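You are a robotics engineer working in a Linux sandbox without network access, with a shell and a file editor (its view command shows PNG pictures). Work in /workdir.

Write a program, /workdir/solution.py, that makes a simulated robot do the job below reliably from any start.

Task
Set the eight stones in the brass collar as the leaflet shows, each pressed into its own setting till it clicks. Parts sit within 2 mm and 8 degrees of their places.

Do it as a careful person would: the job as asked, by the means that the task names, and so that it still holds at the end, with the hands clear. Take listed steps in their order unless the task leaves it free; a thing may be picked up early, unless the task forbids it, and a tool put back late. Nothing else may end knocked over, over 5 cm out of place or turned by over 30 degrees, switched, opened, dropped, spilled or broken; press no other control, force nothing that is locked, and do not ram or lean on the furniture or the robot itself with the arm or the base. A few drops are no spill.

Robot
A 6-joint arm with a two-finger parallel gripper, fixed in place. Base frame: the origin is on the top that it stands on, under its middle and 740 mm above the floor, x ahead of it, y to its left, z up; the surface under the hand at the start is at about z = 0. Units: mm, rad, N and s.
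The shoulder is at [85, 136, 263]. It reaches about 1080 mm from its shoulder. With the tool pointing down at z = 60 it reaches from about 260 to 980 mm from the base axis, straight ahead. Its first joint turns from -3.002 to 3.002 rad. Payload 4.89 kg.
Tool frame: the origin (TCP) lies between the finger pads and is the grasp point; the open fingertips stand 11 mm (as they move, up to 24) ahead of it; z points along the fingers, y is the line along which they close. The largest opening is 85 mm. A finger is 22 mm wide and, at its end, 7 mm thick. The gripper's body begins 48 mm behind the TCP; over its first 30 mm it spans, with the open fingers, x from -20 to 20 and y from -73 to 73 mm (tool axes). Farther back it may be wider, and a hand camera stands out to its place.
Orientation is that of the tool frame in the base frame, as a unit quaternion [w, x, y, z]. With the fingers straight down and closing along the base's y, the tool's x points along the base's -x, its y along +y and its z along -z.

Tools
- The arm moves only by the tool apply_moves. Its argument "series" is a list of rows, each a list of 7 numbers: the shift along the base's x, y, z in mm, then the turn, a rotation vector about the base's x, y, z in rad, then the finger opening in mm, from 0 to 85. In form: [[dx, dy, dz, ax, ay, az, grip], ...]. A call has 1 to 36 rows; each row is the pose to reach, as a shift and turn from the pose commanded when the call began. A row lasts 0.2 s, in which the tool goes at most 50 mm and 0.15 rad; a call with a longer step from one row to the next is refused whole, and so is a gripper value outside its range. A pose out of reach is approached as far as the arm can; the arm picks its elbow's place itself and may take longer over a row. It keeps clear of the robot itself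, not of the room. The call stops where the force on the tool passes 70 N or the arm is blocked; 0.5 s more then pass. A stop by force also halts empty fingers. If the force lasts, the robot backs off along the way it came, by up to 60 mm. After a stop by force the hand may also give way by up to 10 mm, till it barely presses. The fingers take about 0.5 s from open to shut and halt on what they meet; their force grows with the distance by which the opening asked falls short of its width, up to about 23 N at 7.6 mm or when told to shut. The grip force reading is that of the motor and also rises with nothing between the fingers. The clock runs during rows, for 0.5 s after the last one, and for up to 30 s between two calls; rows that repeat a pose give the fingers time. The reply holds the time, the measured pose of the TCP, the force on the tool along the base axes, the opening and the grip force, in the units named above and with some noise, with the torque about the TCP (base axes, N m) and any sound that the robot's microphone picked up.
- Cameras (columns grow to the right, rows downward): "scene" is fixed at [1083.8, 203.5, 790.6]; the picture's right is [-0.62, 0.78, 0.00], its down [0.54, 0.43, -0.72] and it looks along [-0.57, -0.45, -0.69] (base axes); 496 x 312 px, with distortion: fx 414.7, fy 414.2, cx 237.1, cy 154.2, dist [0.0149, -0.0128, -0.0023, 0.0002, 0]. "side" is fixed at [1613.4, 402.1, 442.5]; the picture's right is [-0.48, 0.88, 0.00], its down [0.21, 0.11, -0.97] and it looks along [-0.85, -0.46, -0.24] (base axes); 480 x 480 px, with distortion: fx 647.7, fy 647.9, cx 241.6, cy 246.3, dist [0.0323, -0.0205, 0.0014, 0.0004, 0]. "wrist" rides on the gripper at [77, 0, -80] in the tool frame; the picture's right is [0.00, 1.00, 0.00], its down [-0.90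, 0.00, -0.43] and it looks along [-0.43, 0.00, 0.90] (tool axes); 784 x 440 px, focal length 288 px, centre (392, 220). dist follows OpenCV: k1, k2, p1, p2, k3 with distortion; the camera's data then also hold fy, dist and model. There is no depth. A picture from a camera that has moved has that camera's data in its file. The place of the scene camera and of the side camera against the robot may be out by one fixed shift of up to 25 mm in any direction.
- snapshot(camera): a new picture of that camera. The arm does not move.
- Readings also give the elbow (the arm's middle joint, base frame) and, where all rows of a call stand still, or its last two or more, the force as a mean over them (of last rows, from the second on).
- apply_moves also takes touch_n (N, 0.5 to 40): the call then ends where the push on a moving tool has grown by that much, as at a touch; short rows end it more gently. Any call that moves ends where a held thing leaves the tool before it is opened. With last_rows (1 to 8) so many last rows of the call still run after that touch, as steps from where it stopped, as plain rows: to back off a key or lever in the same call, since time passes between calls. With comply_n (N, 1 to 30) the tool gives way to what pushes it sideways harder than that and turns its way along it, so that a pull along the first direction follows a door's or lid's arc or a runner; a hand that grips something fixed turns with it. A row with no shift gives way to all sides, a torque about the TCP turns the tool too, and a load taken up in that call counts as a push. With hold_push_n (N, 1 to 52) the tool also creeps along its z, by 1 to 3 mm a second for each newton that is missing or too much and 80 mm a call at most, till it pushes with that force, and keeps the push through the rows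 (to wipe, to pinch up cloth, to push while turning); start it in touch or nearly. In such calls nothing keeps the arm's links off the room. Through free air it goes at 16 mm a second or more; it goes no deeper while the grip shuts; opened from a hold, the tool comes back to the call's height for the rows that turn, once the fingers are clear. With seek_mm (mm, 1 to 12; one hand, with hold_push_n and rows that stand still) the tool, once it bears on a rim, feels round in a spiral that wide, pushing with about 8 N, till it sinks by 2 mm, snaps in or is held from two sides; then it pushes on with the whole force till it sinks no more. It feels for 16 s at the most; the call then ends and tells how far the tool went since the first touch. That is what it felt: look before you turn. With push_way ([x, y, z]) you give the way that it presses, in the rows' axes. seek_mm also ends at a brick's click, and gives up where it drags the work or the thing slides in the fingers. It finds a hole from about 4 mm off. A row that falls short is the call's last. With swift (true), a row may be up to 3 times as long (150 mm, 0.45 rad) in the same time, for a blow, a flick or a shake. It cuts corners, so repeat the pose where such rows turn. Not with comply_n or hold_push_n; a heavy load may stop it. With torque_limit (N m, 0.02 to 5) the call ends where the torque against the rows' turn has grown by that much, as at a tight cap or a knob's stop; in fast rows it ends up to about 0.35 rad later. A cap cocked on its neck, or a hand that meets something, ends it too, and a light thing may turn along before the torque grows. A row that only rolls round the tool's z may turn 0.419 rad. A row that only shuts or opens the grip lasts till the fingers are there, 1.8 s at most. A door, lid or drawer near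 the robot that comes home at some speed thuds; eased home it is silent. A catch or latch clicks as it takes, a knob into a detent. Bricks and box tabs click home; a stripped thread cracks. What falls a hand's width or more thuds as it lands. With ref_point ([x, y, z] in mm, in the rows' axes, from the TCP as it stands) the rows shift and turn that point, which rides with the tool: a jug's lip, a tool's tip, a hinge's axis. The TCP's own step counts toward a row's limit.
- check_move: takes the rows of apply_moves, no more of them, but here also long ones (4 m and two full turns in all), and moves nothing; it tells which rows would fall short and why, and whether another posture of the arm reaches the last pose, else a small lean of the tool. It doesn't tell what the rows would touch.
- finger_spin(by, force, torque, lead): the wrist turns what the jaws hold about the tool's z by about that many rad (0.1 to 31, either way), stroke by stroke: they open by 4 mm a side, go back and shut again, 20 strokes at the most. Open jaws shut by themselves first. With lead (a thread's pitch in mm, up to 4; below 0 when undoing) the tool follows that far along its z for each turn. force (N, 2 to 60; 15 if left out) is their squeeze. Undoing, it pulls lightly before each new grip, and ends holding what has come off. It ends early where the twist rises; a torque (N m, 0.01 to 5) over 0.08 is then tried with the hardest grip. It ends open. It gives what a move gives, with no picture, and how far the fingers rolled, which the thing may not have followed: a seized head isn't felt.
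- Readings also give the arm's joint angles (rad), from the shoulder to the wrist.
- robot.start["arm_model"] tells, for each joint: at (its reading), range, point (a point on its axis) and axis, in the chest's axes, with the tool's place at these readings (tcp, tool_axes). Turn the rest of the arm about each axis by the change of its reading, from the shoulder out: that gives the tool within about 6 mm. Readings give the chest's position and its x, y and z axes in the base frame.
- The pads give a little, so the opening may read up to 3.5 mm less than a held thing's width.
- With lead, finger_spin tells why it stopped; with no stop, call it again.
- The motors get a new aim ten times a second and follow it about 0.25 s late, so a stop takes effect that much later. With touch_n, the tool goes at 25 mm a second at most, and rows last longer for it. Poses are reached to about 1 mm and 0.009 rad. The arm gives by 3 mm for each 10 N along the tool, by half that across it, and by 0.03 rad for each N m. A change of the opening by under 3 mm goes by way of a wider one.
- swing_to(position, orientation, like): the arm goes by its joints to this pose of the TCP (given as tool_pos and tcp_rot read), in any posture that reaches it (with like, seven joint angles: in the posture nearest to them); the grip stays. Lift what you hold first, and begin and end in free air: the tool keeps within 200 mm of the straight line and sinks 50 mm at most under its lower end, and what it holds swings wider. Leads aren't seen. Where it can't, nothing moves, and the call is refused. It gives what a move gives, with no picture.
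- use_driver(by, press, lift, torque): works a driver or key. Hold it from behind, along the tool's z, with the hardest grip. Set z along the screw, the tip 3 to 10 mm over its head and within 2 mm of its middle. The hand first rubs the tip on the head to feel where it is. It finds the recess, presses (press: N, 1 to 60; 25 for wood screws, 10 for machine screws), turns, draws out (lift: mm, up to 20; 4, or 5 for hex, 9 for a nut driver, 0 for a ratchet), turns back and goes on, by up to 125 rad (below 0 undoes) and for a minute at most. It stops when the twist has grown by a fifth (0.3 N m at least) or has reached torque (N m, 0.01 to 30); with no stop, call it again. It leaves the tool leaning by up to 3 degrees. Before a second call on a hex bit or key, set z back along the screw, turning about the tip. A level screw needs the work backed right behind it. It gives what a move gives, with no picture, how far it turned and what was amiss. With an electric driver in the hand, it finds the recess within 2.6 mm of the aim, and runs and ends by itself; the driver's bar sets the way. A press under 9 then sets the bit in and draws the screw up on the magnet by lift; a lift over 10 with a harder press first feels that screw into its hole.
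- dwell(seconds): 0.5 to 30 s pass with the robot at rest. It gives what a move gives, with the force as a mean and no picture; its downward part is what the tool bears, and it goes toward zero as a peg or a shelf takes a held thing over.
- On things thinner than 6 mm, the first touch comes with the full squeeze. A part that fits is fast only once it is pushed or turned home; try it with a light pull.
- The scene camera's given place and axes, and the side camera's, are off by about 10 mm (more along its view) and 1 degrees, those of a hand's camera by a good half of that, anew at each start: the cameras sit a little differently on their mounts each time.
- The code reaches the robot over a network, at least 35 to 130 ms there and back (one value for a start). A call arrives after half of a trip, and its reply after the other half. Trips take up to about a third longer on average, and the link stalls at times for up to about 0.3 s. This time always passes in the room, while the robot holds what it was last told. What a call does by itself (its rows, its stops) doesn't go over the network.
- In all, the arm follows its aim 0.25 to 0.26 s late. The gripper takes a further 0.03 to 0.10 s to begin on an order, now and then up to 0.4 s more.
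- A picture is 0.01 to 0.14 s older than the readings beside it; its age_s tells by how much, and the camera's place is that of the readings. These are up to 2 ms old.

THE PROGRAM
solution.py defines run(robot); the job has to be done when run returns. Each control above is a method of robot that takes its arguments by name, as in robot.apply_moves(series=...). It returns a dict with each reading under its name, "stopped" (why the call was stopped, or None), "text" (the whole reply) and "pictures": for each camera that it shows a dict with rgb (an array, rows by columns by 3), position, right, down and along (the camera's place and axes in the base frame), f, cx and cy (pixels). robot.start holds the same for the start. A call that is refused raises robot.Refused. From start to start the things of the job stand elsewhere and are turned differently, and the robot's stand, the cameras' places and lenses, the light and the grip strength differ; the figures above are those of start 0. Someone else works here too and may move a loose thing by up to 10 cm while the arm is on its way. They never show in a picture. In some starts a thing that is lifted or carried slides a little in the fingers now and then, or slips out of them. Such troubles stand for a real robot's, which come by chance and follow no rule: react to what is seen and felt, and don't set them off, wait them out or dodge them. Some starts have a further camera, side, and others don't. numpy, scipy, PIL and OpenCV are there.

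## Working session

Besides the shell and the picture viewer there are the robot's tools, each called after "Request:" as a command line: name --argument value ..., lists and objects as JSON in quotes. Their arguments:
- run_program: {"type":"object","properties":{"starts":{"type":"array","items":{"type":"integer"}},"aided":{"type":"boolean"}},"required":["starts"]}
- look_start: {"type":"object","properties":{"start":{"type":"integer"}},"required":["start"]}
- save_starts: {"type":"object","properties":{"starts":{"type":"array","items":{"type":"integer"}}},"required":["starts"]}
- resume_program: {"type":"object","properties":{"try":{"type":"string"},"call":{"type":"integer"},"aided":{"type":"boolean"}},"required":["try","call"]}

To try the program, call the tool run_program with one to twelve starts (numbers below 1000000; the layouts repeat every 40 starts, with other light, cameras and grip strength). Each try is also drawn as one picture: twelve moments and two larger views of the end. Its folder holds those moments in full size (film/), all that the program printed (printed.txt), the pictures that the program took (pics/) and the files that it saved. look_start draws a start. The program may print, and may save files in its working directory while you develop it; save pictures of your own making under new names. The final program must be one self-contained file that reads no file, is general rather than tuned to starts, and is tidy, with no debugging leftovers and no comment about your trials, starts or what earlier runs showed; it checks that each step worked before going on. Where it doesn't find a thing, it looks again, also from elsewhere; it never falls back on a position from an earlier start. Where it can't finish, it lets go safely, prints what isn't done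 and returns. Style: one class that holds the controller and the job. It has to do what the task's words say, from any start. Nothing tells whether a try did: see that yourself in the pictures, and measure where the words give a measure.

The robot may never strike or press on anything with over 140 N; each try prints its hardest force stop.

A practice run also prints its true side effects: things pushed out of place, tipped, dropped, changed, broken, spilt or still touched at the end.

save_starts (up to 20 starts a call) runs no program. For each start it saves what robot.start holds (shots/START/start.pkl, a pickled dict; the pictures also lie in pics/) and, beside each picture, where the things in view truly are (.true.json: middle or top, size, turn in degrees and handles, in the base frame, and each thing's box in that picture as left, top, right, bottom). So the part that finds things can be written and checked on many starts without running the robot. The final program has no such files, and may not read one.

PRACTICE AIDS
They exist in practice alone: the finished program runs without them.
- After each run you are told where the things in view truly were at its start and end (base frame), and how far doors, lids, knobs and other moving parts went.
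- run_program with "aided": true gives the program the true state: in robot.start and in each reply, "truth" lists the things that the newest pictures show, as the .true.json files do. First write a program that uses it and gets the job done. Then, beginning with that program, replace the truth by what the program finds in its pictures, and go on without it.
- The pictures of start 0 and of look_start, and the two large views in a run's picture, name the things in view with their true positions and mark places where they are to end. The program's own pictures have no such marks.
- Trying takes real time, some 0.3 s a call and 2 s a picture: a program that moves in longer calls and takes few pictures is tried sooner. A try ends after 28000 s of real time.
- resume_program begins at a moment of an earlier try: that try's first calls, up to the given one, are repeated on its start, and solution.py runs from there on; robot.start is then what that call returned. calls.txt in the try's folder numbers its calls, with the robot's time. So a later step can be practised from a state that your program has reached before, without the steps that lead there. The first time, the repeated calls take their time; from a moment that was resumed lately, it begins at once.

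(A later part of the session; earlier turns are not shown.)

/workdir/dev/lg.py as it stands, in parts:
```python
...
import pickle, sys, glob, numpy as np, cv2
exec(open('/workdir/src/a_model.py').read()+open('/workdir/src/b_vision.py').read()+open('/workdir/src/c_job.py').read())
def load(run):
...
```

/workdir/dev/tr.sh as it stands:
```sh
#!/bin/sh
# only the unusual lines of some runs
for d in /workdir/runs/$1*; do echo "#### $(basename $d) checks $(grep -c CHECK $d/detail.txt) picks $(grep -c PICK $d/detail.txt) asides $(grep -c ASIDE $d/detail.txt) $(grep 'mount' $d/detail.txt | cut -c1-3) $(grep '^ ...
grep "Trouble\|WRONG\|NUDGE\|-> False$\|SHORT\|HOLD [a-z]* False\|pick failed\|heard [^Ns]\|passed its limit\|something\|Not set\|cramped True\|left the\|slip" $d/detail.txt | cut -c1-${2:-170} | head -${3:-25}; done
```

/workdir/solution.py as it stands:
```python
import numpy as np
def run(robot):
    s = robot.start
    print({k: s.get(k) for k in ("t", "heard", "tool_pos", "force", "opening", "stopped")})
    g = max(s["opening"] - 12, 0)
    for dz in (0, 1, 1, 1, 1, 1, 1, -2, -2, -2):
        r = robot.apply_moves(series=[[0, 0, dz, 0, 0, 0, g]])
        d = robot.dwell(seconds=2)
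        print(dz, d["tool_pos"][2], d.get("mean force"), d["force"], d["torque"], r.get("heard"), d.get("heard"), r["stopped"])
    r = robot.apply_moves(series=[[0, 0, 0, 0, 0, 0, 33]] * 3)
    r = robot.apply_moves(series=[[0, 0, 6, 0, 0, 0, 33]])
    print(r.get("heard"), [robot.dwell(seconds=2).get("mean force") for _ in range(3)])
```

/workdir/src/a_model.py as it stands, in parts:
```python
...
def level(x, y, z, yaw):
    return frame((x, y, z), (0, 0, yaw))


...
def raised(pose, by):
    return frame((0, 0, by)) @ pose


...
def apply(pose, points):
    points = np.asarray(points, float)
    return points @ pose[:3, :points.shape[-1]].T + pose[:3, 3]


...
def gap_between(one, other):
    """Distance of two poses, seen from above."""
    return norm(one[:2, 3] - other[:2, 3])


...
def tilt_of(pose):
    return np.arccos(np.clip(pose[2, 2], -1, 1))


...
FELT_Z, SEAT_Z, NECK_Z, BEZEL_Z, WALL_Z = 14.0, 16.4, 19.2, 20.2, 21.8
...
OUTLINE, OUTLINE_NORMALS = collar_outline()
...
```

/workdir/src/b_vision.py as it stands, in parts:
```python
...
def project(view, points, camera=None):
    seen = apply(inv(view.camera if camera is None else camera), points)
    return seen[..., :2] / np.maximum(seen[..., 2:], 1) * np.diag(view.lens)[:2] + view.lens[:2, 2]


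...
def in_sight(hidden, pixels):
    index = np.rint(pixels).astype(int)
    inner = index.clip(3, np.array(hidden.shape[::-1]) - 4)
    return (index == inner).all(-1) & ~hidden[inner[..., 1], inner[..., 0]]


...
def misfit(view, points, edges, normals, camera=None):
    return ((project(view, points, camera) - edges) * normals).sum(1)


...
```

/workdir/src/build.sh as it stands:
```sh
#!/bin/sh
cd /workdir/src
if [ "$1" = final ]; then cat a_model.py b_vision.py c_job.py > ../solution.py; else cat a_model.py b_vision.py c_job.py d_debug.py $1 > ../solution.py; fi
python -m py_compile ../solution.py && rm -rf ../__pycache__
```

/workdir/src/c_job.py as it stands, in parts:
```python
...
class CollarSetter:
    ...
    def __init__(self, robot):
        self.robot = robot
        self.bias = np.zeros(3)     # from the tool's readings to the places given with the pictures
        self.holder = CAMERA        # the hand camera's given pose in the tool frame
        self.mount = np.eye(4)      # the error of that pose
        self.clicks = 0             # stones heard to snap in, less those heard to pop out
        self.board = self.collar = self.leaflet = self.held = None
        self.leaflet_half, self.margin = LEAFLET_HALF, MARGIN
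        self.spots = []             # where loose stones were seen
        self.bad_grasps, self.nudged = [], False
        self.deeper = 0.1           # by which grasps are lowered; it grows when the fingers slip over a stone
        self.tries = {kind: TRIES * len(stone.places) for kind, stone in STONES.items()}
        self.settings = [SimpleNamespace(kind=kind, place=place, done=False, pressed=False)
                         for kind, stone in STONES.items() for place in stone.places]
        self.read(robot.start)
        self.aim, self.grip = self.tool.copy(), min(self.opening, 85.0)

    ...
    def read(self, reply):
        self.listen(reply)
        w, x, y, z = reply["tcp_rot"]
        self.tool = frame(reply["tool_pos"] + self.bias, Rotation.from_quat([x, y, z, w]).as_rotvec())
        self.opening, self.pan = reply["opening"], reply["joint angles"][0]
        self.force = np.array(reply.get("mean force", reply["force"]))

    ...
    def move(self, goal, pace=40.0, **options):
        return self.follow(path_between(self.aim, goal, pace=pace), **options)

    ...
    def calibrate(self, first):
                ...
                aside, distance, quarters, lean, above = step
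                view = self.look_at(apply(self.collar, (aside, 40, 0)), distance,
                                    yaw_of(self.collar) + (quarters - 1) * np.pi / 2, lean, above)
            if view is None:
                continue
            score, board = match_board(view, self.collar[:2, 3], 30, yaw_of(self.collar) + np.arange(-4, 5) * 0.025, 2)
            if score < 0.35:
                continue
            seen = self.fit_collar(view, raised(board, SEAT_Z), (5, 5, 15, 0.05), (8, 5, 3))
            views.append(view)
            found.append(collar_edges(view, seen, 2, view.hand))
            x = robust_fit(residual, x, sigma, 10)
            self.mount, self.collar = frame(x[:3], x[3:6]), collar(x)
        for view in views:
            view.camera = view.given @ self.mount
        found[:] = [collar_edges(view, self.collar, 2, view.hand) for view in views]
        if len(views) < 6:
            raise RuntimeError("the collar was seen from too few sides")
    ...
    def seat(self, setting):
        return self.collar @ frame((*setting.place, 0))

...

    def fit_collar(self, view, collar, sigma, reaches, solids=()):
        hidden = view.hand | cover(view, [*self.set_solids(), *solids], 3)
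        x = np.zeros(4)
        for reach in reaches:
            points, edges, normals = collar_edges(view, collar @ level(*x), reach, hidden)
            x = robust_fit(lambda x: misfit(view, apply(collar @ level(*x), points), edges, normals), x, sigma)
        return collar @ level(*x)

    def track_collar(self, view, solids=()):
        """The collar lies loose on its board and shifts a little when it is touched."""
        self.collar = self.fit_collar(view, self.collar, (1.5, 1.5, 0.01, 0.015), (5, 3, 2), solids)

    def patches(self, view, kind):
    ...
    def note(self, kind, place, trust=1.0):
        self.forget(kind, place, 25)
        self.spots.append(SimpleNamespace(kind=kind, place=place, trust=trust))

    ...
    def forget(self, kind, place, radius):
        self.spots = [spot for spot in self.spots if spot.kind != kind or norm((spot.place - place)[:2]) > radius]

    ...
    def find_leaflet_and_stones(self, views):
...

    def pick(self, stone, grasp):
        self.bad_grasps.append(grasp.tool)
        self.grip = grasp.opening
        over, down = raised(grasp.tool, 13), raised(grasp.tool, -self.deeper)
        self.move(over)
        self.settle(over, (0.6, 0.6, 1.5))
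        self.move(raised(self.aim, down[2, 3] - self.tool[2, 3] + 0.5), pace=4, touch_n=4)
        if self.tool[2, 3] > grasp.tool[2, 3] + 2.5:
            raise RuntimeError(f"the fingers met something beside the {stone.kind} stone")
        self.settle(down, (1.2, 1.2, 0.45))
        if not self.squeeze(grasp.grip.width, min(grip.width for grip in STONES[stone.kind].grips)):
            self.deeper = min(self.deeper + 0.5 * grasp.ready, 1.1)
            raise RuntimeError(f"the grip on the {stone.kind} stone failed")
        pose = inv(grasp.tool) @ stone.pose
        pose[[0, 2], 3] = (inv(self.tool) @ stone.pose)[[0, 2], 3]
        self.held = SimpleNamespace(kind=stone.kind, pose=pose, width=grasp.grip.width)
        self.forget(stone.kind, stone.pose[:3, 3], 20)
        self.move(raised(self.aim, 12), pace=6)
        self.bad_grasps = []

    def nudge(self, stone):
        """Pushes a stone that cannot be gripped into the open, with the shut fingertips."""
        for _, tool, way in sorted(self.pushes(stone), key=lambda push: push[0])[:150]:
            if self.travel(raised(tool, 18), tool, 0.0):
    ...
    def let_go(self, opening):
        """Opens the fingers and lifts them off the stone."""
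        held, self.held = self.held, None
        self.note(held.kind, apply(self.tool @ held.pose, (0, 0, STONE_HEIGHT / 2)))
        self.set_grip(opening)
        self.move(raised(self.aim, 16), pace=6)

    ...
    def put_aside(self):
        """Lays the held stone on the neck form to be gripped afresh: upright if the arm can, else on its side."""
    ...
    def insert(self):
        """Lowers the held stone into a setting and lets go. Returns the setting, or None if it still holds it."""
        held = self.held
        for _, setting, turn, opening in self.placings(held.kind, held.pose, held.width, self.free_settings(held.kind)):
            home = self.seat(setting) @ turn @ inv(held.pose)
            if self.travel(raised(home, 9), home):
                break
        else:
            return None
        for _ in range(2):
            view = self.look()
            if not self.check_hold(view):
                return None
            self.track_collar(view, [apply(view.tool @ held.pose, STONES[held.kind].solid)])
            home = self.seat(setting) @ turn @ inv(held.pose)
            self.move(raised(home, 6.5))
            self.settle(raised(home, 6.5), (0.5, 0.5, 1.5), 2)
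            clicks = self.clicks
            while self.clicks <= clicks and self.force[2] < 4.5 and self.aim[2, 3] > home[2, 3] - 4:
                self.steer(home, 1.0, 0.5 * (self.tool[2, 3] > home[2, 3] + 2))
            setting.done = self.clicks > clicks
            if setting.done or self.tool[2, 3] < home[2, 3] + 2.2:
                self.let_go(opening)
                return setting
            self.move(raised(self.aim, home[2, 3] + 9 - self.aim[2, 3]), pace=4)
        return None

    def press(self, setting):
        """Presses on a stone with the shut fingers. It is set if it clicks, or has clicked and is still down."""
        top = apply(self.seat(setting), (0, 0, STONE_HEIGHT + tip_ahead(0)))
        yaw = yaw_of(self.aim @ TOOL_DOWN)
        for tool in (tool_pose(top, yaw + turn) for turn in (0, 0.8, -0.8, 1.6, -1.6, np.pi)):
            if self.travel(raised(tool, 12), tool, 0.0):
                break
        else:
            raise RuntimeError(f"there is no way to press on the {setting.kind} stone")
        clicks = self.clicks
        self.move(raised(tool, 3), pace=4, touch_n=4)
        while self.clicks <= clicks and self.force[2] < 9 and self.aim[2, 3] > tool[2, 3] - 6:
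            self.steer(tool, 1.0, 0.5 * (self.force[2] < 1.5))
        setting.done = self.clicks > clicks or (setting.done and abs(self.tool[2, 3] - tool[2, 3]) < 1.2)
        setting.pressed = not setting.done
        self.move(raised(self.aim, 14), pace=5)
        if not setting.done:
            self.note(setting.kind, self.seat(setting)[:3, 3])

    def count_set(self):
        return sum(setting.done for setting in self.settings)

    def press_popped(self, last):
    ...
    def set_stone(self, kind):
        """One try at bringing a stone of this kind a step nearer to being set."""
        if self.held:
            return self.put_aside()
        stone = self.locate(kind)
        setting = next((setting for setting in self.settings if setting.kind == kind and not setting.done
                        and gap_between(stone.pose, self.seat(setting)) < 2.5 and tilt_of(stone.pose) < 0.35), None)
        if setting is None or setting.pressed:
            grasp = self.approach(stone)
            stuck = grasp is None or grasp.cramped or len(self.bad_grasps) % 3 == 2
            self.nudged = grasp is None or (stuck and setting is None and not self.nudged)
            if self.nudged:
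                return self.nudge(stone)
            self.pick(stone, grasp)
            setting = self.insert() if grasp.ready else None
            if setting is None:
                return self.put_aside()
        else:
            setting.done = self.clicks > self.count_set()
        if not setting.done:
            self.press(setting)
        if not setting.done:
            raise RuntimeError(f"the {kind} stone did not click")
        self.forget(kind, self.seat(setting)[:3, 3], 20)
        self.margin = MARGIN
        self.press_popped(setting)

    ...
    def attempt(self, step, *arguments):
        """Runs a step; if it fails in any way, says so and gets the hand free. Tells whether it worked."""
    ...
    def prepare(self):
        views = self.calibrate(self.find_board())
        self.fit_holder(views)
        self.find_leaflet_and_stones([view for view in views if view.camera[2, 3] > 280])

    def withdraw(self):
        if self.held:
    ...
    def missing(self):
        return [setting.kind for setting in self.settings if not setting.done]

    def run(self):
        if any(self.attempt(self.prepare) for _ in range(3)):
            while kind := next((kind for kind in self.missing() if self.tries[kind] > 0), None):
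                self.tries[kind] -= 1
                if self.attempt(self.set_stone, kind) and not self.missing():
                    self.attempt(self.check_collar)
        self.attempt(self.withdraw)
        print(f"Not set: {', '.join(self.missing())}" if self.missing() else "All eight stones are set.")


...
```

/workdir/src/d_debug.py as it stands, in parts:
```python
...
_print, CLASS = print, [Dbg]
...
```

Request:
resume_program --try "049_start1077" --call 216

```text
start 1077: the program ran to its end; ended at 252 s after 25 calls; force stops 0; side effects: none; picture: runs/051_start1077/film.png
truly, at the start (base frame, mm): oval turquoise stone middle [165.0, -732.0, 11.0], turned 73.0 degrees; teardrop amber stone middle [349.0, -174.0, 7.0], turned -45.0 degrees; six-sided coral stone middle [355.0, -495.0, 7.0], turned 140.0 degrees; six-sided coral stone middle [231.0, -656.0, 7.0], turned 67.0 degrees; square lapis stone middle [158.0, -826.0, 11.0], turned -62.0 degrees; square lapis stone middle [-57.0, -323.0, 7.0], turned 35.0 degrees; round jade stone middle [171.0, -866.0, 11.0], turned 104.0 degrees; round jade stone middle [370.0, -395.0, 7.0], turned 131.0 degrees; brass collar middle [147.0, -500.0, 17.0], turned 90.0 degrees; stone tray middle [160.0, -240.0, 5.0], turned 90.0 degrees
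truly, at the end (base frame, mm): oval turquoise stone middle [194.0, -500.0, 23.0], turned 91.0 degrees; teardrop amber stone middle [237.0, -500.0, 23.0], turned 90.0 degrees; six-sided coral stone middle [181.0, -537.0, 23.0], turned 89.0 degrees; six-sided coral stone middle [231.0, -656.0, 7.0], turned 67.0 degrees; square lapis stone middle [158.0, -826.0, 11.0], turned -62.0 degrees; square lapis stone middle [-57.0, -323.0, 7.0], turned 35.0 degrees; round jade stone middle [171.0, -866.0, 11.0], turned 104.0 degrees; round jade stone middle [370.0, -395.0, 7.0], turned 131.0 degrees; brass collar middle [147.0, -500.0, 17.0], turned 90.0 degrees; stone tray middle [172.0, -793.0, 5.0], turned 107.0 degrees; stone tray middle [160.0, -240.0, 5.0], turned 90.0 degrees; leaflet middle [-153.0, -598.0, 133.0], turned 87.0 degrees
{'t': 208.8, 'heard': 'snap', 'tool_pos': [178.6, -540.8, 45.2], 'force': [-0.5, 0.6, 3.5], 'opening': 23.9, 'stopped': None}
0 45.2 [-0.32, 0.38, 3.08] [-1.1, 0.8, 2.5] [-0.03, 0.01, 0.02] None None None
1 45.2 [-0.1, 0.39, 0.12] [-0.1, -0.1, -0.5] [-0.03, -0.01, 0.04] None None None
1 45.6 [0.02, -0.02, -2.03] [0.3, -0.5, -1.2] [-0.09, 0.03, 0.02] None None None
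1 46.9 [0.1, 0.02, -1.91] [0.1, -0.2, -2.3] [-0.09, -0.04, -0.03] None None None
1 48.6 [0.04, -0.08, -0.34] [0.1, -0.5, -0.4] [-0.01, 0.03, 0.0] None pop None
1 50.1 [-0.1, -0.07, -0.2] [-0.4, 0.2, 0.1] [0.03, 0.02, 0.02] None None None
1 51.2 [-0.15, -0.03, -0.11] [-0.2, -0.2, -0.3] [0.0, 0.02, 0.02] None None None
-2 48.9 [-0.01, -0.02, -0.1] [-1.0, -0.6, -0.1] [-0.04, 0.02, 0.0] None None None
-2 46.8 [-0.12, 0.11, -0.28] [-0.7, 0.2, -0.5] [-0.02, 0.01, 0.0] None None None
-2 45.2 [0.22, 0.75, 2.05] [0.1, 1.6, 1.5] [-0.02, 0.0, 0.01] snap None None
None [[-0.09, -0.03, -0.1], [-0.19, 0.07, -0.12], [0.01, 0.04, -0.02]]
```

```bash
cd /workdir; python3 - <<'EOF'
p='src/c_job.py'; s=open(p).read()
def rep(a,b):
    global s
    assert s.count(a)==1,(s.count(a),a); s=s.replace(a,b)

rep('''        self.board = self.collar = self.leaflet = self.held = None
''','''        self.board = self.collar = self.leaflet = self.held = None
        self.prepared = False       # whether the collar's place is known
''')
rep('''            seen = self.fit_collar(view, raised(board, SEAT_Z), (5, 5, 15, 0.05), (8, 5, 3))
''','''            seen, _ = self.fit_collar(view, raised(board, SEAT_Z), (5, 5, 15, 0.05), (8, 5, 3))
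''')
rep('''    def fit_collar(self, view, collar, sigma, reaches, solids=()):
''','''    def fit_collar(self, view, collar, sigma, reaches, solids=()):
        """The collar's pose in a view, and the share of its outline along which the view then shows an edge."""
''')
rep('''        return collar @ level(*x)

    def track_collar(self, view, solids=()):
        """The collar lies loose on its board and shifts a little when it is touched."""
        self.collar = self.fit_collar(view, self.collar, (1.5, 1.5, 0.01, 0.015), (5, 3, 2), solids)
''','''        fitted = collar @ level(*x)
        matched = (np.abs(misfit(view, apply(fitted, points), edges, normals)) < 1).sum()
        return fitted, matched / max(in_sight(hidden, project(view, apply(fitted, OUTLINE))).sum(), 1)

    def track_collar(self, view, solids=()):
        """The collar lies loose on its board and shifts a little when it is touched."""
        collar, share = self.fit_collar(view, self.collar, (1.5, 1.5, 0.01, 0.015), (5, 3, 2), solids)
        if share < 0.5:
            self.prepared = False
            raise RuntimeError("the collar is not where it was")
        self.collar = collar
''')
rep('''    def pick(self, stone, grasp):
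''','''    def caught(self):
        """Pulls lightly on the gripped stone. If the collar's weight comes with it, goes back down and says so."""
        start = self.aim
        for _ in range(4):
            self.move(raised(self.aim, 1))
            self.read(self.robot.dwell(seconds=1.5))
            if self.force[2] < -1:
                self.move(start)
                return True
        return False

    def pick(self, stone, grasp):
''')
rep('''        self.forget(stone.kind, stone.pose[:3, 3], 20)
        self.move(raised(self.aim, 12), pace=6)
''','''        self.forget(stone.kind, stone.pose[:3, 3], 20)
        if any(gap_between(stone.pose, self.seat(setting)) < 30 for setting in self.settings) and self.caught():
            self.clicks = self.count_set() + bool(self.setting_under(stone, 6))
            self.let_go(grasp.opening)
            raise RuntimeError(f"the {stone.kind} stone does not come free of the collar")
        self.move(raised(self.aim, 12), pace=6)
''')
rep('''        clicks = self.clicks
        self.move(raised(tool, 3), pace=4, touch_n=4)
''','''        clicks, clicked = self.clicks, setting.done or self.spare_click()
        self.move(raised(tool, 3), pace=4, touch_n=4)
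''')
rep('''        setting.done = self.clicks > clicks or (setting.done and abs(self.tool[2, 3] - tool[2, 3]) < 1.2)
        setting.pressed = not setting.done
        self.move(raised(self.aim, 14), pace=5)
        if not setting.done:
            self.note(setting.kind, self.seat(setting)[:3, 3])

    def count_set(self):
        return sum(setting.done for setting in self.settings)
''','''        setting.done = self.clicks > clicks or (clicked and -2.2 < self.tool[2, 3] - tool[2, 3] < 1.2)
        setting.pressed = not setting.done
        if not setting.done:
            self.clicks = min(self.clicks, self.count_set())
            self.note(setting.kind, self.seat(setting)[:3, 3])
        self.move(raised(self.aim, 14), pace=5)

    def count_set(self):
        return sum(setting.done for setting in self.settings)

    def spare_click(self):
        """Whether a stone has clicked that does not count as set yet; it may do so as the fingers let go."""
        return self.clicks > self.count_set()

    def setting_under(self, stone, within):
        """The free setting of its own kind on which a stone lies, or None."""
        return next((setting for setting in self.settings if setting.kind == stone.kind and not setting.done
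                     and gap_between(stone.pose, self.seat(setting)) < within), None)
''')
rep('''        setting = next((setting for setting in self.settings if setting.kind == kind and not setting.done
                        and gap_between(stone.pose, self.seat(setting)) < 2.5 and tilt_of(stone.pose) < 0.35), None)
        if setting is None or setting.pressed:
''','''        clicked = self.spare_click()
        setting = self.setting_under(stone, 6 if clicked else 2.5) if clicked or tilt_of(stone.pose) < 0.35 else None
        if setting is None or (setting.pressed and not clicked):
''')
rep('''                return self.put_aside()
        else:
            setting.done = self.clicks > self.count_set()
''','''                return self.put_aside()
''')
rep('''        self.find_leaflet_and_stones([view for view in views if view.camera[2, 3] > 280])
''','''        self.find_leaflet_and_stones([view for view in views if view.camera[2, 3] > 280])
        self.prepared = True
''')
rep('''        if any(self.attempt(self.prepare) for _ in range(3)):
            while kind := next((kind for kind in self.missing() if self.tries[kind] > 0), None):
                self.tries[kind] -= 1
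                if self.attempt(self.set_stone, kind) and not self.missing():
                    self.attempt(self.check_collar)
''','''        while kind := next((kind for kind in self.missing() if self.tries[kind] > 0), None):
            if not (self.prepared or any(self.attempt(self.prepare) for _ in range(3))):
                break
            self.tries[kind] -= 1
            if self.attempt(self.set_stone, kind) and not self.missing():
                self.attempt(self.check_collar)
''')
open(p,'w').write(s)
EOF
awk 'length>120' src/c_job.py; sed -n '/^def gap_between/,/^def /p;/^def robust_fit/,/^def /p;/^def path_between/,/^def /p' src/a_model.py; sed -n '/^def misfit/,/^def /p;/^def in_sight/,/^def /p;/^def project/,/^def /p' src/b_vision.py; ls dev/*.py | tr '\n' ' '; grep -l "CLASS" dev/*.py | grep -v solution | head
```

```text
def gap_between(one, other):
    """Distance of two poses, seen from above."""
    return norm(one[:2, 3] - other[:2, 3])


def yaw_of(pose):
def robust_fit(residual, x, sigma, rounds=5):
    """Fits x to pixel residuals that hold outliers, with a normal prior about zero."""
    sigma = np.asarray(sigma, float)
    steps = np.diag(np.minimum(sigma, 1) * 1e-3)
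    for _ in range(rounds):
        r = residual(x)
        if not len(r):
            break
        slopes = np.stack([(residual(x + h) - r) / h.sum() for h in steps], 1)
        scale = max(0.3, 1.5 * np.median(np.abs(r)))
        weighted = slopes.T / (4 * (scale ** 2 + r ** 2))
        x = x - np.linalg.solve(weighted @ slopes + np.diag(sigma ** -2), weighted @ r + x / sigma ** 2)
    return x


TOOL_DOWN = frame(turn=(0, np.pi, 0))


# ---------------------------------------------------------------------------------- the things

FELT_Z, SEAT_Z, NECK_Z, BEZEL_Z, WALL_Z = 14.0, 16.4, 19.2, 20.2, 21.8
TRAY_Z, TRAY_RIM_Z = 4.0, 9.3
STONE_HEIGHT, GIRDLE_Z = 13.1, 4.8
NECK_CENTRE, NECK_RADIUS = (0, -42.65), 62.7
BOARD_HALF = (104.8, 124.0)
LEAFLET_HALF, LEAFLET_HEIGHT, LEAFLET_LEAN = 210.0, 265.0, 0.47
PEGBOARD_Y, PEGBOARD_Z, PACKS_Y, PACKS_Z = -405.0, 465.0, -295.0, 95.0

# Rings of a stone as (scale of its outline, height).
DOME = [(1, 0.6), (1, 9.0)] + [(np.cos(t), 9 + 4.3 * np.sin(t)) for t in np.radians([20, 40, 55, 70, 82])]
CROWN = [(1, 0.6), (1, 8.6), (0.6, 13.0)]
TURNED_OVER = frame((0, 0, 2 * GIRDLE_Z), (0, np.pi, 0))


def girdle_grip(outline, yaw, symmetry, flats):
def path_between(start, end, arc=False, pace=40.0):
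    """Poses from start to end, straight or round the base; the wrist turns the way its joint allows."""
    def split(pose):
        axis = np.cross((0, 0, -1), pose[:3, 2])
        tilt = unit(axis) * np.arctan2(norm(axis), -pose[2, 2])
        x, y, z = pose[:3, 3] - SHOULDER
        place = (np.hypot(x, y), np.arctan2(y, x), z) if arc else (x, y, z)
        return np.r_[place, tilt, yaw_of(frame(turn=-tilt) @ pose @ TOOL_DOWN)]

    def join(values):
        a, b, z = values[:3]
        place = (a * np.cos(b), a * np.sin(b), z) if arc else (a, b, z)
        return frame(SHOULDER + place, values[3:6]) @ spun(values[6]) @ TOOL_DOWN

    first, last = split(start), split(end)
    arms = posture(start), posture(end)
    wanted = 0.0
    if all(arms):
        change = arms[1][0] - arms[0][0]
        wanted = change[0] - change[5]
    last[6] += 2 * np.pi * np.round((wanted - last[6] + first[6]) / (2 * np.pi))
    probes = np.array([join(values)[:3, 3] for values in np.linspace(first, last, 9)])
    length = 8 * norm(np.diff(probes, axis=0), axis=1).max()
    count = int(max(length / pace, (norm(last[3:6] - first[3:6]) + abs(last[6] - first[6])) / 0.135)) + 1
    return [join(values) for values in np.linspace(first, last, count + 1)[1:]]


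def project(view, points, camera=None):
    seen = apply(inv(view.camera if camera is None else camera), points)
    return seen[..., :2] / np.maximum(seen[..., 2:], 1) * np.diag(view.lens)[:2] + view.lens[:2, 2]


def onto_plane(view, pixel, z):
def in_sight(hidden, pixels):
    index = np.rint(pixels).astype(int)
    inner = index.clip(3, np.array(hidden.shape[::-1]) - 4)
    return (index == inner).all(-1) & ~hidden[inner[..., 1], inner[..., 0]]


def tidy_mask(mask, gaps, specks):
def misfit(view, points, edges, normals, camera=None):
    return ((project(view, points, camera) - edges) * normals).sum(1)


def silhouette(view, solid):
dev/a_model_v1.py dev/a_model_v4.py dev/a_model_v5.py dev/a_model_v6.py dev/b_vision_v1.py dev/b_vision_v2.py dev/b_vision_v6.py dev/ba0.py dev/ba1.py dev/base.py dev/c_job_v1.py dev/c_job_v2.py dev/c_job_v3.py dev/c_job_v4.py dev/c_job_v5.py dev/c_job_v6.py dev/col1.py dev/exp2.py dev/exp3.py dev/exp4.py dev/g2.py dev/geo.py dev/lg.py dev/mkset.py dev/mont.py dev/mv.py dev/outline.py dev/q1.py dev/r1.py dev/r2.py dev/r3.py dev/r4.py dev/show.py dev/solution_final_v6.py dev/st1.py dev/st2.py dev/stats.py dev/t1.py dev/t2.py dev/t3.py dev/t4.py dev/t5.py dev/t6.py dev/t7.py dev/t8.py dev/u1.py dev/u10.py dev/u11.py dev/u12.py dev/u13.py dev/u2.py dev/u3.py dev/u4.py dev/u5.py dev/u6.py dev/u7.py dev/u8.py dev/u9.py dev/v0.py dev/v1.py dev/v2.py dev/v3.py dev/v4.py dev/v5.py dev/v6.py dev/w1.py dev/w2.py dev/w3.py dev/w4.py dev/w5.py dev/w6.py dev/w7.py dev/w8.py dev/w9.py dev/x_blk.py dev/x_cal.py dev/x_flip.py dev/x_lean.py dev/x_m12.py dev/x_mast.py dev/x_probe.py dev/x_side.py dev/y1.py dev/y2.py dev/y3.py dev/y4.py dev/y5.py dev/y6.py dev/y7.py dev/y8.py dev/z1.py dev/z2.py dev/z3.py dev/z4.py dev/x_flip.py
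dev/x_side.py
```

```bash
cd /workdir; cat > dev/x_fault.py <<'EOF'
class Faulty(Dbg):
    """late clicks, unheard clicks and a false alarm about the collar"""
    late = 0; used = None; inserting = False
    def listen(self, reply):
        if self.used is None: self.used = set()
        n = self.count_set() if hasattr(self, 'settings') else 0
        if 'snap' in str(reply.get('heard', '')) and n not in self.used and n in (0, 1, 2, 5, 6, 7):
            if n in (1, 2, 5, 7) or self.inserting:
                self.used.add(n); reply = dict(reply); reply['heard'] = None
                self.late = n in (0, 6); print('Trouble FAULT', 'late' if self.late else 'deaf', n)
        return super().listen(reply)
    def insert(self):
        self.inserting = True
        try: return super().insert()
        finally: self.inserting = False
    def let_go(self, o):
        self.clicks += self.late; self.late = 0; super().let_go(o)
    def caught(self):
        r = super().caught(); print('Trouble CAUGHT', r, self.force); return r
    def fit_collar(self, view, collar, sigma, reaches, solids=()):
        c, share = super().fit_collar(view, collar, sigma, reaches, solids); print('      share', round(share, 2))
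        if len(solids) and self.count_set() == 4 and 'alarm' not in self.used:
            self.used.add('alarm'); print('Trouble FAULT alarm'); share = 0
        return c, share
CLASS[0] = Faulty
EOF
sh src/build.sh ../dev/x_fault.py
```

```text
(no output)
```

Request:
run_program --starts '[1077,318,22]'

```text
start 1077: the program ran to its end; ended at 978 s after 996 calls; force stops 0; side effects: none; picture: runs/052_start1077/film.png
truly, at the start (base frame, mm): oval turquoise stone middle [165.0, -732.0, 11.0], turned 73.0 degrees; teardrop amber stone middle [349.0, -174.0, 7.0], turned -45.0 degrees; six-sided coral stone middle [355.0, -495.0, 7.0], turned 140.0 degrees; six-sided coral stone middle [231.0, -656.0, 7.0], turned 67.0 degrees; square lapis stone middle [158.0, -826.0, 11.0], turned -62.0 degrees; square lapis stone middle [-57.0, -323.0, 7.0], turned 35.0 degrees; round jade stone middle [171.0, -866.0, 11.0], turned 104.0 degrees; round jade stone middle [370.0, -395.0, 7.0], turned 131.0 degrees; brass collar middle [147.0, -500.0, 17.0], turned 90.0 degrees; stone tray middle [160.0, -240.0, 5.0], turned 90.0 degrees
truly, at the end (base frame, mm): oval turquoise stone middle [195.0, -500.0, 23.0], turned 90.0 degrees; teardrop amber stone middle [238.0, -500.0, 23.0], turned 90.0 degrees; six-sided coral stone middle [182.0, -538.0, 23.0], turned 149.0 degrees; six-sided coral stone middle [182.0, -463.0, 23.0], turned -30.0 degrees; square lapis stone middle [159.0, -564.0, 23.0], turned -1.0 degrees; square lapis stone middle [158.0, -436.0, 23.0], turned 0.0 degrees; round jade stone middle [129.0, -425.0, 23.0], turned 9.0 degrees; round jade stone middle [129.0, -576.0, 23.0], turned -145.0 degrees; brass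 collar middle [148.0, -500.0, 17.0], turned 90.0 degrees; stone tray middle [160.0, -240.0, 5.0], turned 90.0 degrees; leaflet middle [-153.0, -598.0, 133.0], turned 87.0 degrees; stone tray middle [172.0, -793.0, 5.0], turned 107.0 degrees
All eight stones are set.
END t 978.2 clicks 8 looks 106

start 318: the program ran to its end; ended at 855 s after 879 calls; force stops 0; side effects: none; picture: runs/052_start318/film.png
truly, at the start (base frame, mm): oval turquoise stone middle [437.0, -100.0, 7.0], turned 89.0 degrees; teardrop amber stone middle [454.0, -607.0, 7.0], turned 83.0 degrees; six-sided coral stone middle [70.0, -674.0, 7.0], turned -115.0 degrees; six-sided coral stone middle [412.0, -297.0, 7.0], turned 152.0 degrees; square lapis stone middle [353.0, -308.0, 7.0], turned -44.0 degrees; square lapis stone middle [274.0, -747.0, 11.0], turned -30.0 degrees; round jade stone middle [128.0, -342.0, 7.0], turned 56.0 degrees; round jade stone middle [216.0, -595.0, 7.0], turned -153.0 degrees; brass collar middle [302.0, -450.0, 17.0], turned -90.0 degrees; stone tray middle [290.0, -190.0, 5.0], turned -90.0 degrees; leaflet middle [576.0, -337.0, 133.0], turned -91.0 degrees
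truly, at the end (base frame, mm): oval turquoise stone middle [256.0, -449.0, 23.0], turned -90.0 degrees; teardrop amber stone middle [213.0, -449.0, 23.0], turned -90.0 degrees; six-sided coral stone middle [269.0, -412.0, 23.0], turned -30.0 degrees; six-sided coral stone middle [269.0, -487.0, 23.0], turned -149.0 degrees; square lapis stone middle [292.0, -385.0, 23.0], turned 90.0 degrees; square lapis stone middle [292.0, -513.0, 23.0], turned 92.0 degrees; round jade stone middle [321.0, -374.0, 23.0], turned -148.0 degrees; round jade stone middle [321.0, -525.0, 23.0], turned 95.0 degrees; brass collar middle [302.0, -449.0, 17.0], turned -90.0 degrees; stone tray middle [290.0, -190.0, 5.0], turned -90.0 degrees; leaflet middle [576.0, -337.0, 133.0], turned -91.0 degrees; stone tray middle [334.0, -750.0, 5.0], turned -107.0 degrees
All eight stones are set.
END t 854.8 clicks 8 looks 95

start 22: the program ran to its end; ended at 933 s after 957 calls; force stops 1, the hardest at 70 N; side effects: none; picture: runs/052_start22/film.png
truly, at the start (base frame, mm): oval turquoise stone middle [141.0, 666.0, 7.0], turned -122.0 degrees; teardrop amber stone middle [260.0, 324.0, 7.0], turned 95.0 degrees; six-sided coral stone middle [72.0, 358.0, 7.0], turned 7.0 degrees; six-sided coral stone middle [358.0, 708.0, 7.0], turned 147.0 degrees; square lapis stone middle [238.0, 654.0, 7.0], turned 88.0 degrees; square lapis stone middle [365.0, 309.0, 7.0], turned -92.0 degrees; round jade stone middle [207.0, 790.0, 11.0], turned -136.0 degrees; round jade stone middle [157.0, 235.0, 7.0], turned -35.0 degrees; brass collar middle [252.0, 500.0, 17.0], turned -90.0 degrees; leaflet middle [528.0, 506.0, 133.0], turned -96.0 degrees; stone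 tray middle [232.0, 187.0, 5.0], turned -114.0 degrees
truly, at the end (base frame, mm): oval turquoise stone middle [205.0, 500.0, 23.0], turned -90.0 degrees; teardrop amber stone middle [162.0, 500.0, 23.0], turned -88.0 degrees; six-sided coral stone middle [217.0, 537.0, 23.0], turned 149.0 degrees; six-sided coral stone middle [217.0, 463.0, 23.0], turned -30.0 degrees; square lapis stone middle [241.0, 436.0, 23.0], turned -90.0 degrees; square lapis stone middle [241.0, 564.0, 23.0], turned 91.0 degrees; round jade stone middle [270.0, 425.0, 23.0], turned -157.0 degrees; round jade stone middle [270.0, 576.0, 23.0], turned 51.0 degrees; brass collar middle [251.0, 500.0, 17.0], turned -90.0 degrees; leaflet middle [528.0, 506.0, 133.0], turned -96.0 degrees; stone tray middle [214.0, 802.0, 5.0], turned -79.0 degrees; stone tray middle [232.0, 187.0, 5.0], turned -114.0 degrees
All eight stones are set.
END t 933.4 clicks 8 looks 110
```

```bash
cd /workdir; sh dev/tr.sh 052 130 45; grep -h "share" runs/052*/detail.txt | awk '{print $2}' | sort -n | head -8 | tr '\n' ' '
```

```text
#### 052_start1077 checks 3 picks 16 asides 3 10 
10  ] 215.0 [
] 215.0 [
Trouble FAULT late 0
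Trouble FAULT deaf 1
   t=143.6 PRESS amber -> False
Trouble: the amber stone did not click
Trouble CAUGHT True [ 0.1 -0.1 -0.9]
      pick failed: op 33.1 width 24.5 off [ 0.54 -0.27 16.39]
Trouble: the amber stone does not come free of the collar
Trouble FAULT deaf 2
   t=252.3 PRESS coral -> False
Trouble: the coral stone did not click
Trouble CAUGHT False [-0.16 -0.37  0.32]
   t=292.7 heard None stop stopped in row 1: the held thing left the tool; the commande z 64.1 F [-0.4, -0.4, -0.2] op 14.6
Trouble: stopped in row 1: the held thing left the tool
   t=315.7 heard pop stop  z 45.2 F [0.6, -0.6, 0.9] op 24.0
Trouble CAUGHT True [ 0.7  0.3 -1.8]
      pick failed: op 28.7 width 23.6 off [-0.56 -0.23 16.27]
Trouble: the coral stone does not come free of the collar
   t=387.1 NUDGE
   t=416.0 NUDGE
   t=451.6 NUDGE
Trouble: the lapis stone is out of reach
Trouble FAULT alarm
Trouble: the collar is not where it was
Trouble: the lapis stone is no longer where it was
Trouble FAULT deaf 5
   t=659.1 PRESS lapis -> False
Trouble: the lapis stone did not click
Trouble CAUGHT True [ 0.1 -0.7  0.2]
      pick failed: op 23.1 width 19.5 off [ 0.05  0.33 16.06]
Trouble: the lapis stone does not come free of the collar
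Trouble FAULT late 6
Trouble FAULT deaf 7
   t=812.8 PRESS jade -> False
Trouble: the jade stone did not click
   t=848.7 heard pop stop  z 47.6 F [-1.1, -0.4, 0.2] op 18.1
Trouble CAUGHT False [ 0.01  0.11 -0.03]
#### 052_start22 checks 0 picks 18 asides 3 10 
10  ] 215.0 [
] 215.0 [
Trouble: the amber stone is no longer where it was
Trouble FAULT deaf 1
   t=145.0 PRESS amber -> False
Trouble: the amber stone did not click
   t=171.4 heard None stop stopped in row 2: the force on the tool passed its limit at  z 49.7 F [-0.6, -0.2, 3.1] op 19.3
      pick failed: op 19.3 width 21.7 off [ 0.43 -0.36  1.46]
Trouble: stopped in row 2: the force on the tool passed its limit at 70 N (the readings are from after the stop)
Trouble CAUGHT True [-0.9  0.5 -0.5]
      pick failed: op 29.5 width 21.7 off [ 0.48 -0.72 15.82]
Trouble: the amber stone does not come free of the collar
   t=239.1 NUDGE
Trouble FAULT deaf 2
   t=306.5 PRESS coral -> False
Trouble: the coral stone did not click
      pick failed: op 14.6 width 23.6 off [1.09 0.52 4.12]
Trouble: the grip on the coral stone failed
   t=345.9 heard None stop stopped in row 2: the held thing left the tool; the commande z 57.7 F [0.7, -0.4, -0.8] op 10.3
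Trouble while getting the hand free: stopped in row 2: the held thing left the tool
   t=380.5 heard pop stop  z 44.5 F [-0.7, 0.4, 0.7] op 24.1
Trouble CAUGHT False [-0.24 -0.06 -0.13]
Trouble FAULT alarm
Trouble: the collar is not where it was
      HOLD lapis False moved [ 2.62  0.19 -0.  ] turn -0.1 q 0.71
Trouble FAULT deaf 5
   t=672.0 PRESS lapis -> False
Trouble: the lapis stone did not click
Trouble CAUGHT True [0.2 0.5 0.3]
      pick failed: op 22.7 width 19.5 off [-0.06 -0.36 14.85]
Trouble: the lapis stone does not come free of the collar
Trouble FAULT deaf 7
   t=849.7 PRESS jade -> False
Trouble: the jade stone did not click
      pick failed: op 15.4 width 17.6 off [0.22 0.84 1.02]
Trouble: the grip on the jade stone failed
   t=871.9 heard None stop stopped in row 2: the held thing left the tool; the commande z 56.0 F [0.6, -0.4, 0.3] op 14.1
Trouble while getting the hand free: stopped in row 2: the held thing left the tool
Trouble CAUGHT True [ 0.1 -0.9  1.4]
      pick failed: op 22.4 width 17.6 off [-1.05  0.17 14.89]
Trouble: the jade stone does not come free of the collar
#### 052_start318 checks 0 picks 15 asides 1 10 
10  ] 215.0 [
] 215.0 [
Trouble FAULT deaf 1
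   t=138.9 PRESS amber -> False
Trouble: the amber stone did not click
      pick failed: op 13.7 width 21.7 off [-0.11 -0.14  3.43]
Trouble: the grip on the amber stone failed
   t=180.0 heard None stop stopped in row 2: the held thing left the tool; the commande z 58.1 F [-0.7, -0.3, 0.4] op 7.0
Trouble while getting the hand free: stopped in row 2: the held thing left the tool
Trouble CAUGHT True [ 0.3 -0.4  0.5]
      pick failed: op 29.7 width 21.7 off [ 0.83  0.2  16.13]
Trouble: the amber stone does not come free of the collar
   t=254.1 NUDGE
Trouble FAULT deaf 2
   t=309.7 PRESS coral -> False
Trouble: the coral stone did not click
Trouble CAUGHT True [-0.4 -0.1  0.3]
      pick failed: op 31.5 width 23.6 off [-0.09 -0.41 15.31]
Trouble: the coral stone does not come free of the collar
Trouble FAULT alarm
Trouble: the collar is not where it was
Trouble FAULT deaf 5
   t=554.4 PRESS lapis -> False
Trouble: the lapis stone did not click
   t=593.7 heard pop stop  z 45.8 F [-0.5, -0.4, 0.0] op 20.1
Trouble CAUGHT False [-0.08  0.08 -0.06]
Trouble FAULT deaf 7
   t=777.5 PRESS jade -> False
Trouble: the jade stone did not click
      pick failed: op 12.8 width 17.6 off [-0.03 -0.43  2.7 ]
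Trouble: the grip on the jade stone failed
   t=801.1 heard None stop stopped in row 2: the held thing left the tool; the commande z 54.6 F [0.1, 0.6, -0.4] op 9.9
Trouble while getting the hand free: stopped in row 2: the held thing left the tool
Trouble CAUGHT True [0.  0.2 0.1]
      pick failed: op 25.1 width 17.6 off [-0.06 -0.31 15.01]
Trouble: the jade stone does not come free of the collar
0.86 0.9 0.92 0.92 0.93 0.93 0.93 0.94 
```

```bash
cd /workdir; grep -n -B22 -A8 "passed its limit" runs/052_start22/detail.txt | head -42 | cut -c1-190
```

```text
105-        steer off [0.57 0.11 0.26] aim [ 0.32  1.28 -1.  ] F [ 0.8 -0.1  0.4]
106-        steer off [0.57 0.11 0.26] aim [ 0.04  1.22 -2.  ] F [ 0.2 -0.8  2.7]
107-        steer off [0.57 0.11 0.26] aim [ 0.04  1.22 -3.  ] F [ 0.2 -0.8  5.4]
108-        steer off [0.57 0.11 0.26] aim [ 0.04  1.22 -4.  ] F [-0.5 -2.6  8.8]
109-        steer off [0.57 0.11 0.26] aim [ 0.04  1.22 -5.  ] F [-0.8 -2.7 10.2]
110-   t=145.0 PRESS amber -> False
111-Trouble: the amber stone did not click
112-== t=145.8 amber clicks 1
113-    look #22 t=149.2 look_at/inspect tool [109.29 495.33  99.32]
114-    look #23 t=151.6 look_at/look_aslant tool [210.   497.45  80.  ]
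115-      MEASURE amber tilt 5 q 0.58 tilt 151 q 0.54 3.0s
116-      WAY [20.2 16.4] [tilt 5 z 18.0 q [0.54 0.59]] [tilt 174 z 15.3 q [0.57 0.51]] [tilt 156 z 13.8 q [0.47 0.68]]
117-    look #24 t=157.8 look_at/look_aslant tool [219.37 532.19  60.79]
118-      WAY [20.2 16.4] [tilt 7 z 17.5 q [0.4  0.6  0.72]] [tilt 176 z 15.5 q [0.64 0.59 0.24]] [tilt 160 z 14.3 q [0.21 0.24 0.62]] [tilt 19 z 15.3 q []]
119-      refit amber n=2 [164.0 501.2 20.2 yaw 90.2 tilt 0.0] q 0.47 (free z 17.8 tilt 7 q 0.47) 
120-      grasps 317 best cost 0.3 ready True open 8.0 lean 0 1.3s
121-    look #25 t=162.6 approach/set_stone tool [167.99 501.2   72.41]
122-      refit amber n=3 [164.3 501.2 20.2 yaw 90.8 tilt 0.0] q 0.50 (free z 19.2 tilt 3 q 0.58) 
123-      grasps 316 best cost 0.0 ready True open 8.0 lean 0 1.3s
124-   t=162.6 PICK cost 0.0 ready True cramped False lean 0 tilt 0
125-        settle [-1.27  0.14  0.06] -> [-0.57 -0.56  0.06] aim [ 0.89 -0.1  -0.04] in 1 bias [0.29 0.5  0.21]
126-        settle [0.93 0.24 0.86] -> [ 0.43 -0.36  0.36] aim [ 0.41 -0.18 -0.43] in 3 bias [0.29 0.5  0.21]
127:   t=171.4 heard None stop stopped in row 2: the force on the tool passed its limit at  z 49.7 F [-0.6, -0.2, 3.1] op 19.3
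128-      pick failed: op 19.3 width 21.7 off [ 0.43 -0.36  1.46]
129:Trouble: stopped in row 2: the force on the tool passed its limit at 70 N (the readings are from after the stop)
130-== t=172.4 amber clicks 1
131-    look #26 t=174.9 look_at/inspect tool [106.12 495.43  87.48]
132-    look #27 t=177.3 look_at/look_aslant tool [209.8  498.68  79.81]
133-      MEASURE amber tilt 6 q 0.60 tilt 173 q 0.63 3.1s
134-      WAY [20.2 16.4] [tilt 6 z 18.2 q [0.64 0.68]] [tilt 173 z 15.7 q [0.62 0.66]] [tilt 174 z 15.8 q [0.66 0.64]]
135-    look #28 t=185.2 look_at/look_aslant tool [161.53 437.45  62.32]
136-      WAY [20.2 16.4] [tilt 8 z 17.2 q [0.61 0.56 0.73]] [tilt 174 z 15.7 q [0.64 0.6  0.6 ]] [tilt 174 z 15.7 q [0.59 0.57 0.62]] [tilt 8 z 17.2 q []]
137-      refit amber n=2 [164.2 500.7 20.2 yaw 92.0 tilt 0.0] q 0.51 (free z 17.2 tilt 13 q 0.56) 
```

```bash
cd /workdir; sh src/build.sh final; wc -l solution.py; awk 'length>120' solution.py | wc -l; python3 -m pyflakes solution.py 2>&1 | head
```

```text
1516 solution.py
0
python3.13: No module named pyflakes
```

Request:
resume_program --try "049_start1077" --call 232

```text
start 1077: the program ran to its end; ended at 2257 s after 1996 calls; force stops 0; side effects: none; picture: runs/053_start1077/film.png
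truly, at the start (base frame, mm): oval turquoise stone middle [165.0, -732.0, 11.0], turned 73.0 degrees; teardrop amber stone middle [349.0, -174.0, 7.0], turned -45.0 degrees; six-sided coral stone middle [355.0, -495.0, 7.0], turned 140.0 degrees; six-sided coral stone middle [231.0, -656.0, 7.0], turned 67.0 degrees; square lapis stone middle [158.0, -826.0, 11.0], turned -62.0 degrees; square lapis stone middle [-57.0, -323.0, 7.0], turned 35.0 degrees; round jade stone middle [171.0, -866.0, 11.0], turned 104.0 degrees; round jade stone middle [370.0, -395.0, 7.0], turned 131.0 degrees; brass collar middle [147.0, -500.0, 17.0], turned 90.0 degrees; stone tray middle [160.0, -240.0, 5.0], turned 90.0 degrees
truly, at the end (base frame, mm): oval turquoise stone middle [104.0, -464.0, 29.0], turned 120.0 degrees; teardrop amber stone middle [142.0, -443.0, 28.0], turned 119.0 degrees; six-sided coral stone middle [110.0, -502.0, 29.0], turned 118.0 degrees; six-sided coral stone middle [75.0, -437.0, 30.0], turned 118.0 degrees; square lapis stone middle [39.0, -464.0, 26.0], turned -72.0 degrees; square lapis stone middle [102.0, -537.0, 29.0], turned 28.0 degrees; round jade stone middle [54.0, -492.0, 26.0], turned 109.0 degrees; round jade stone middle [82.0, -561.0, 30.0], turned -118.0 degrees; brass collar middle [63.0, -486.0, 24.0], turned 118.0 degrees; leaflet middle [-153.0, -598.0, 133.0], turned 87.0 degrees; stone tray middle [160.0, -240.0, 5.0], turned 90.0 degrees; stone tray middle [172.0, -793.0, 5.0], turned 107.0 degrees
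Trouble: the turquoise stone did not click
Trouble: the turquoise stone does not come free of the collar
Trouble: the amber stone did not click
Trouble: the lapis stone is no longer where it was
Trouble: stopped in row 1: the held thing left the tool
Trouble: the grip on the jade stone failed
Not set: lapis, jade
```

```bash
cd /workdir; cp solution.py dev/solution_final_v7.py; cp src/c_job.py dev/c_job_v7.py
```

```text
(no output)
```

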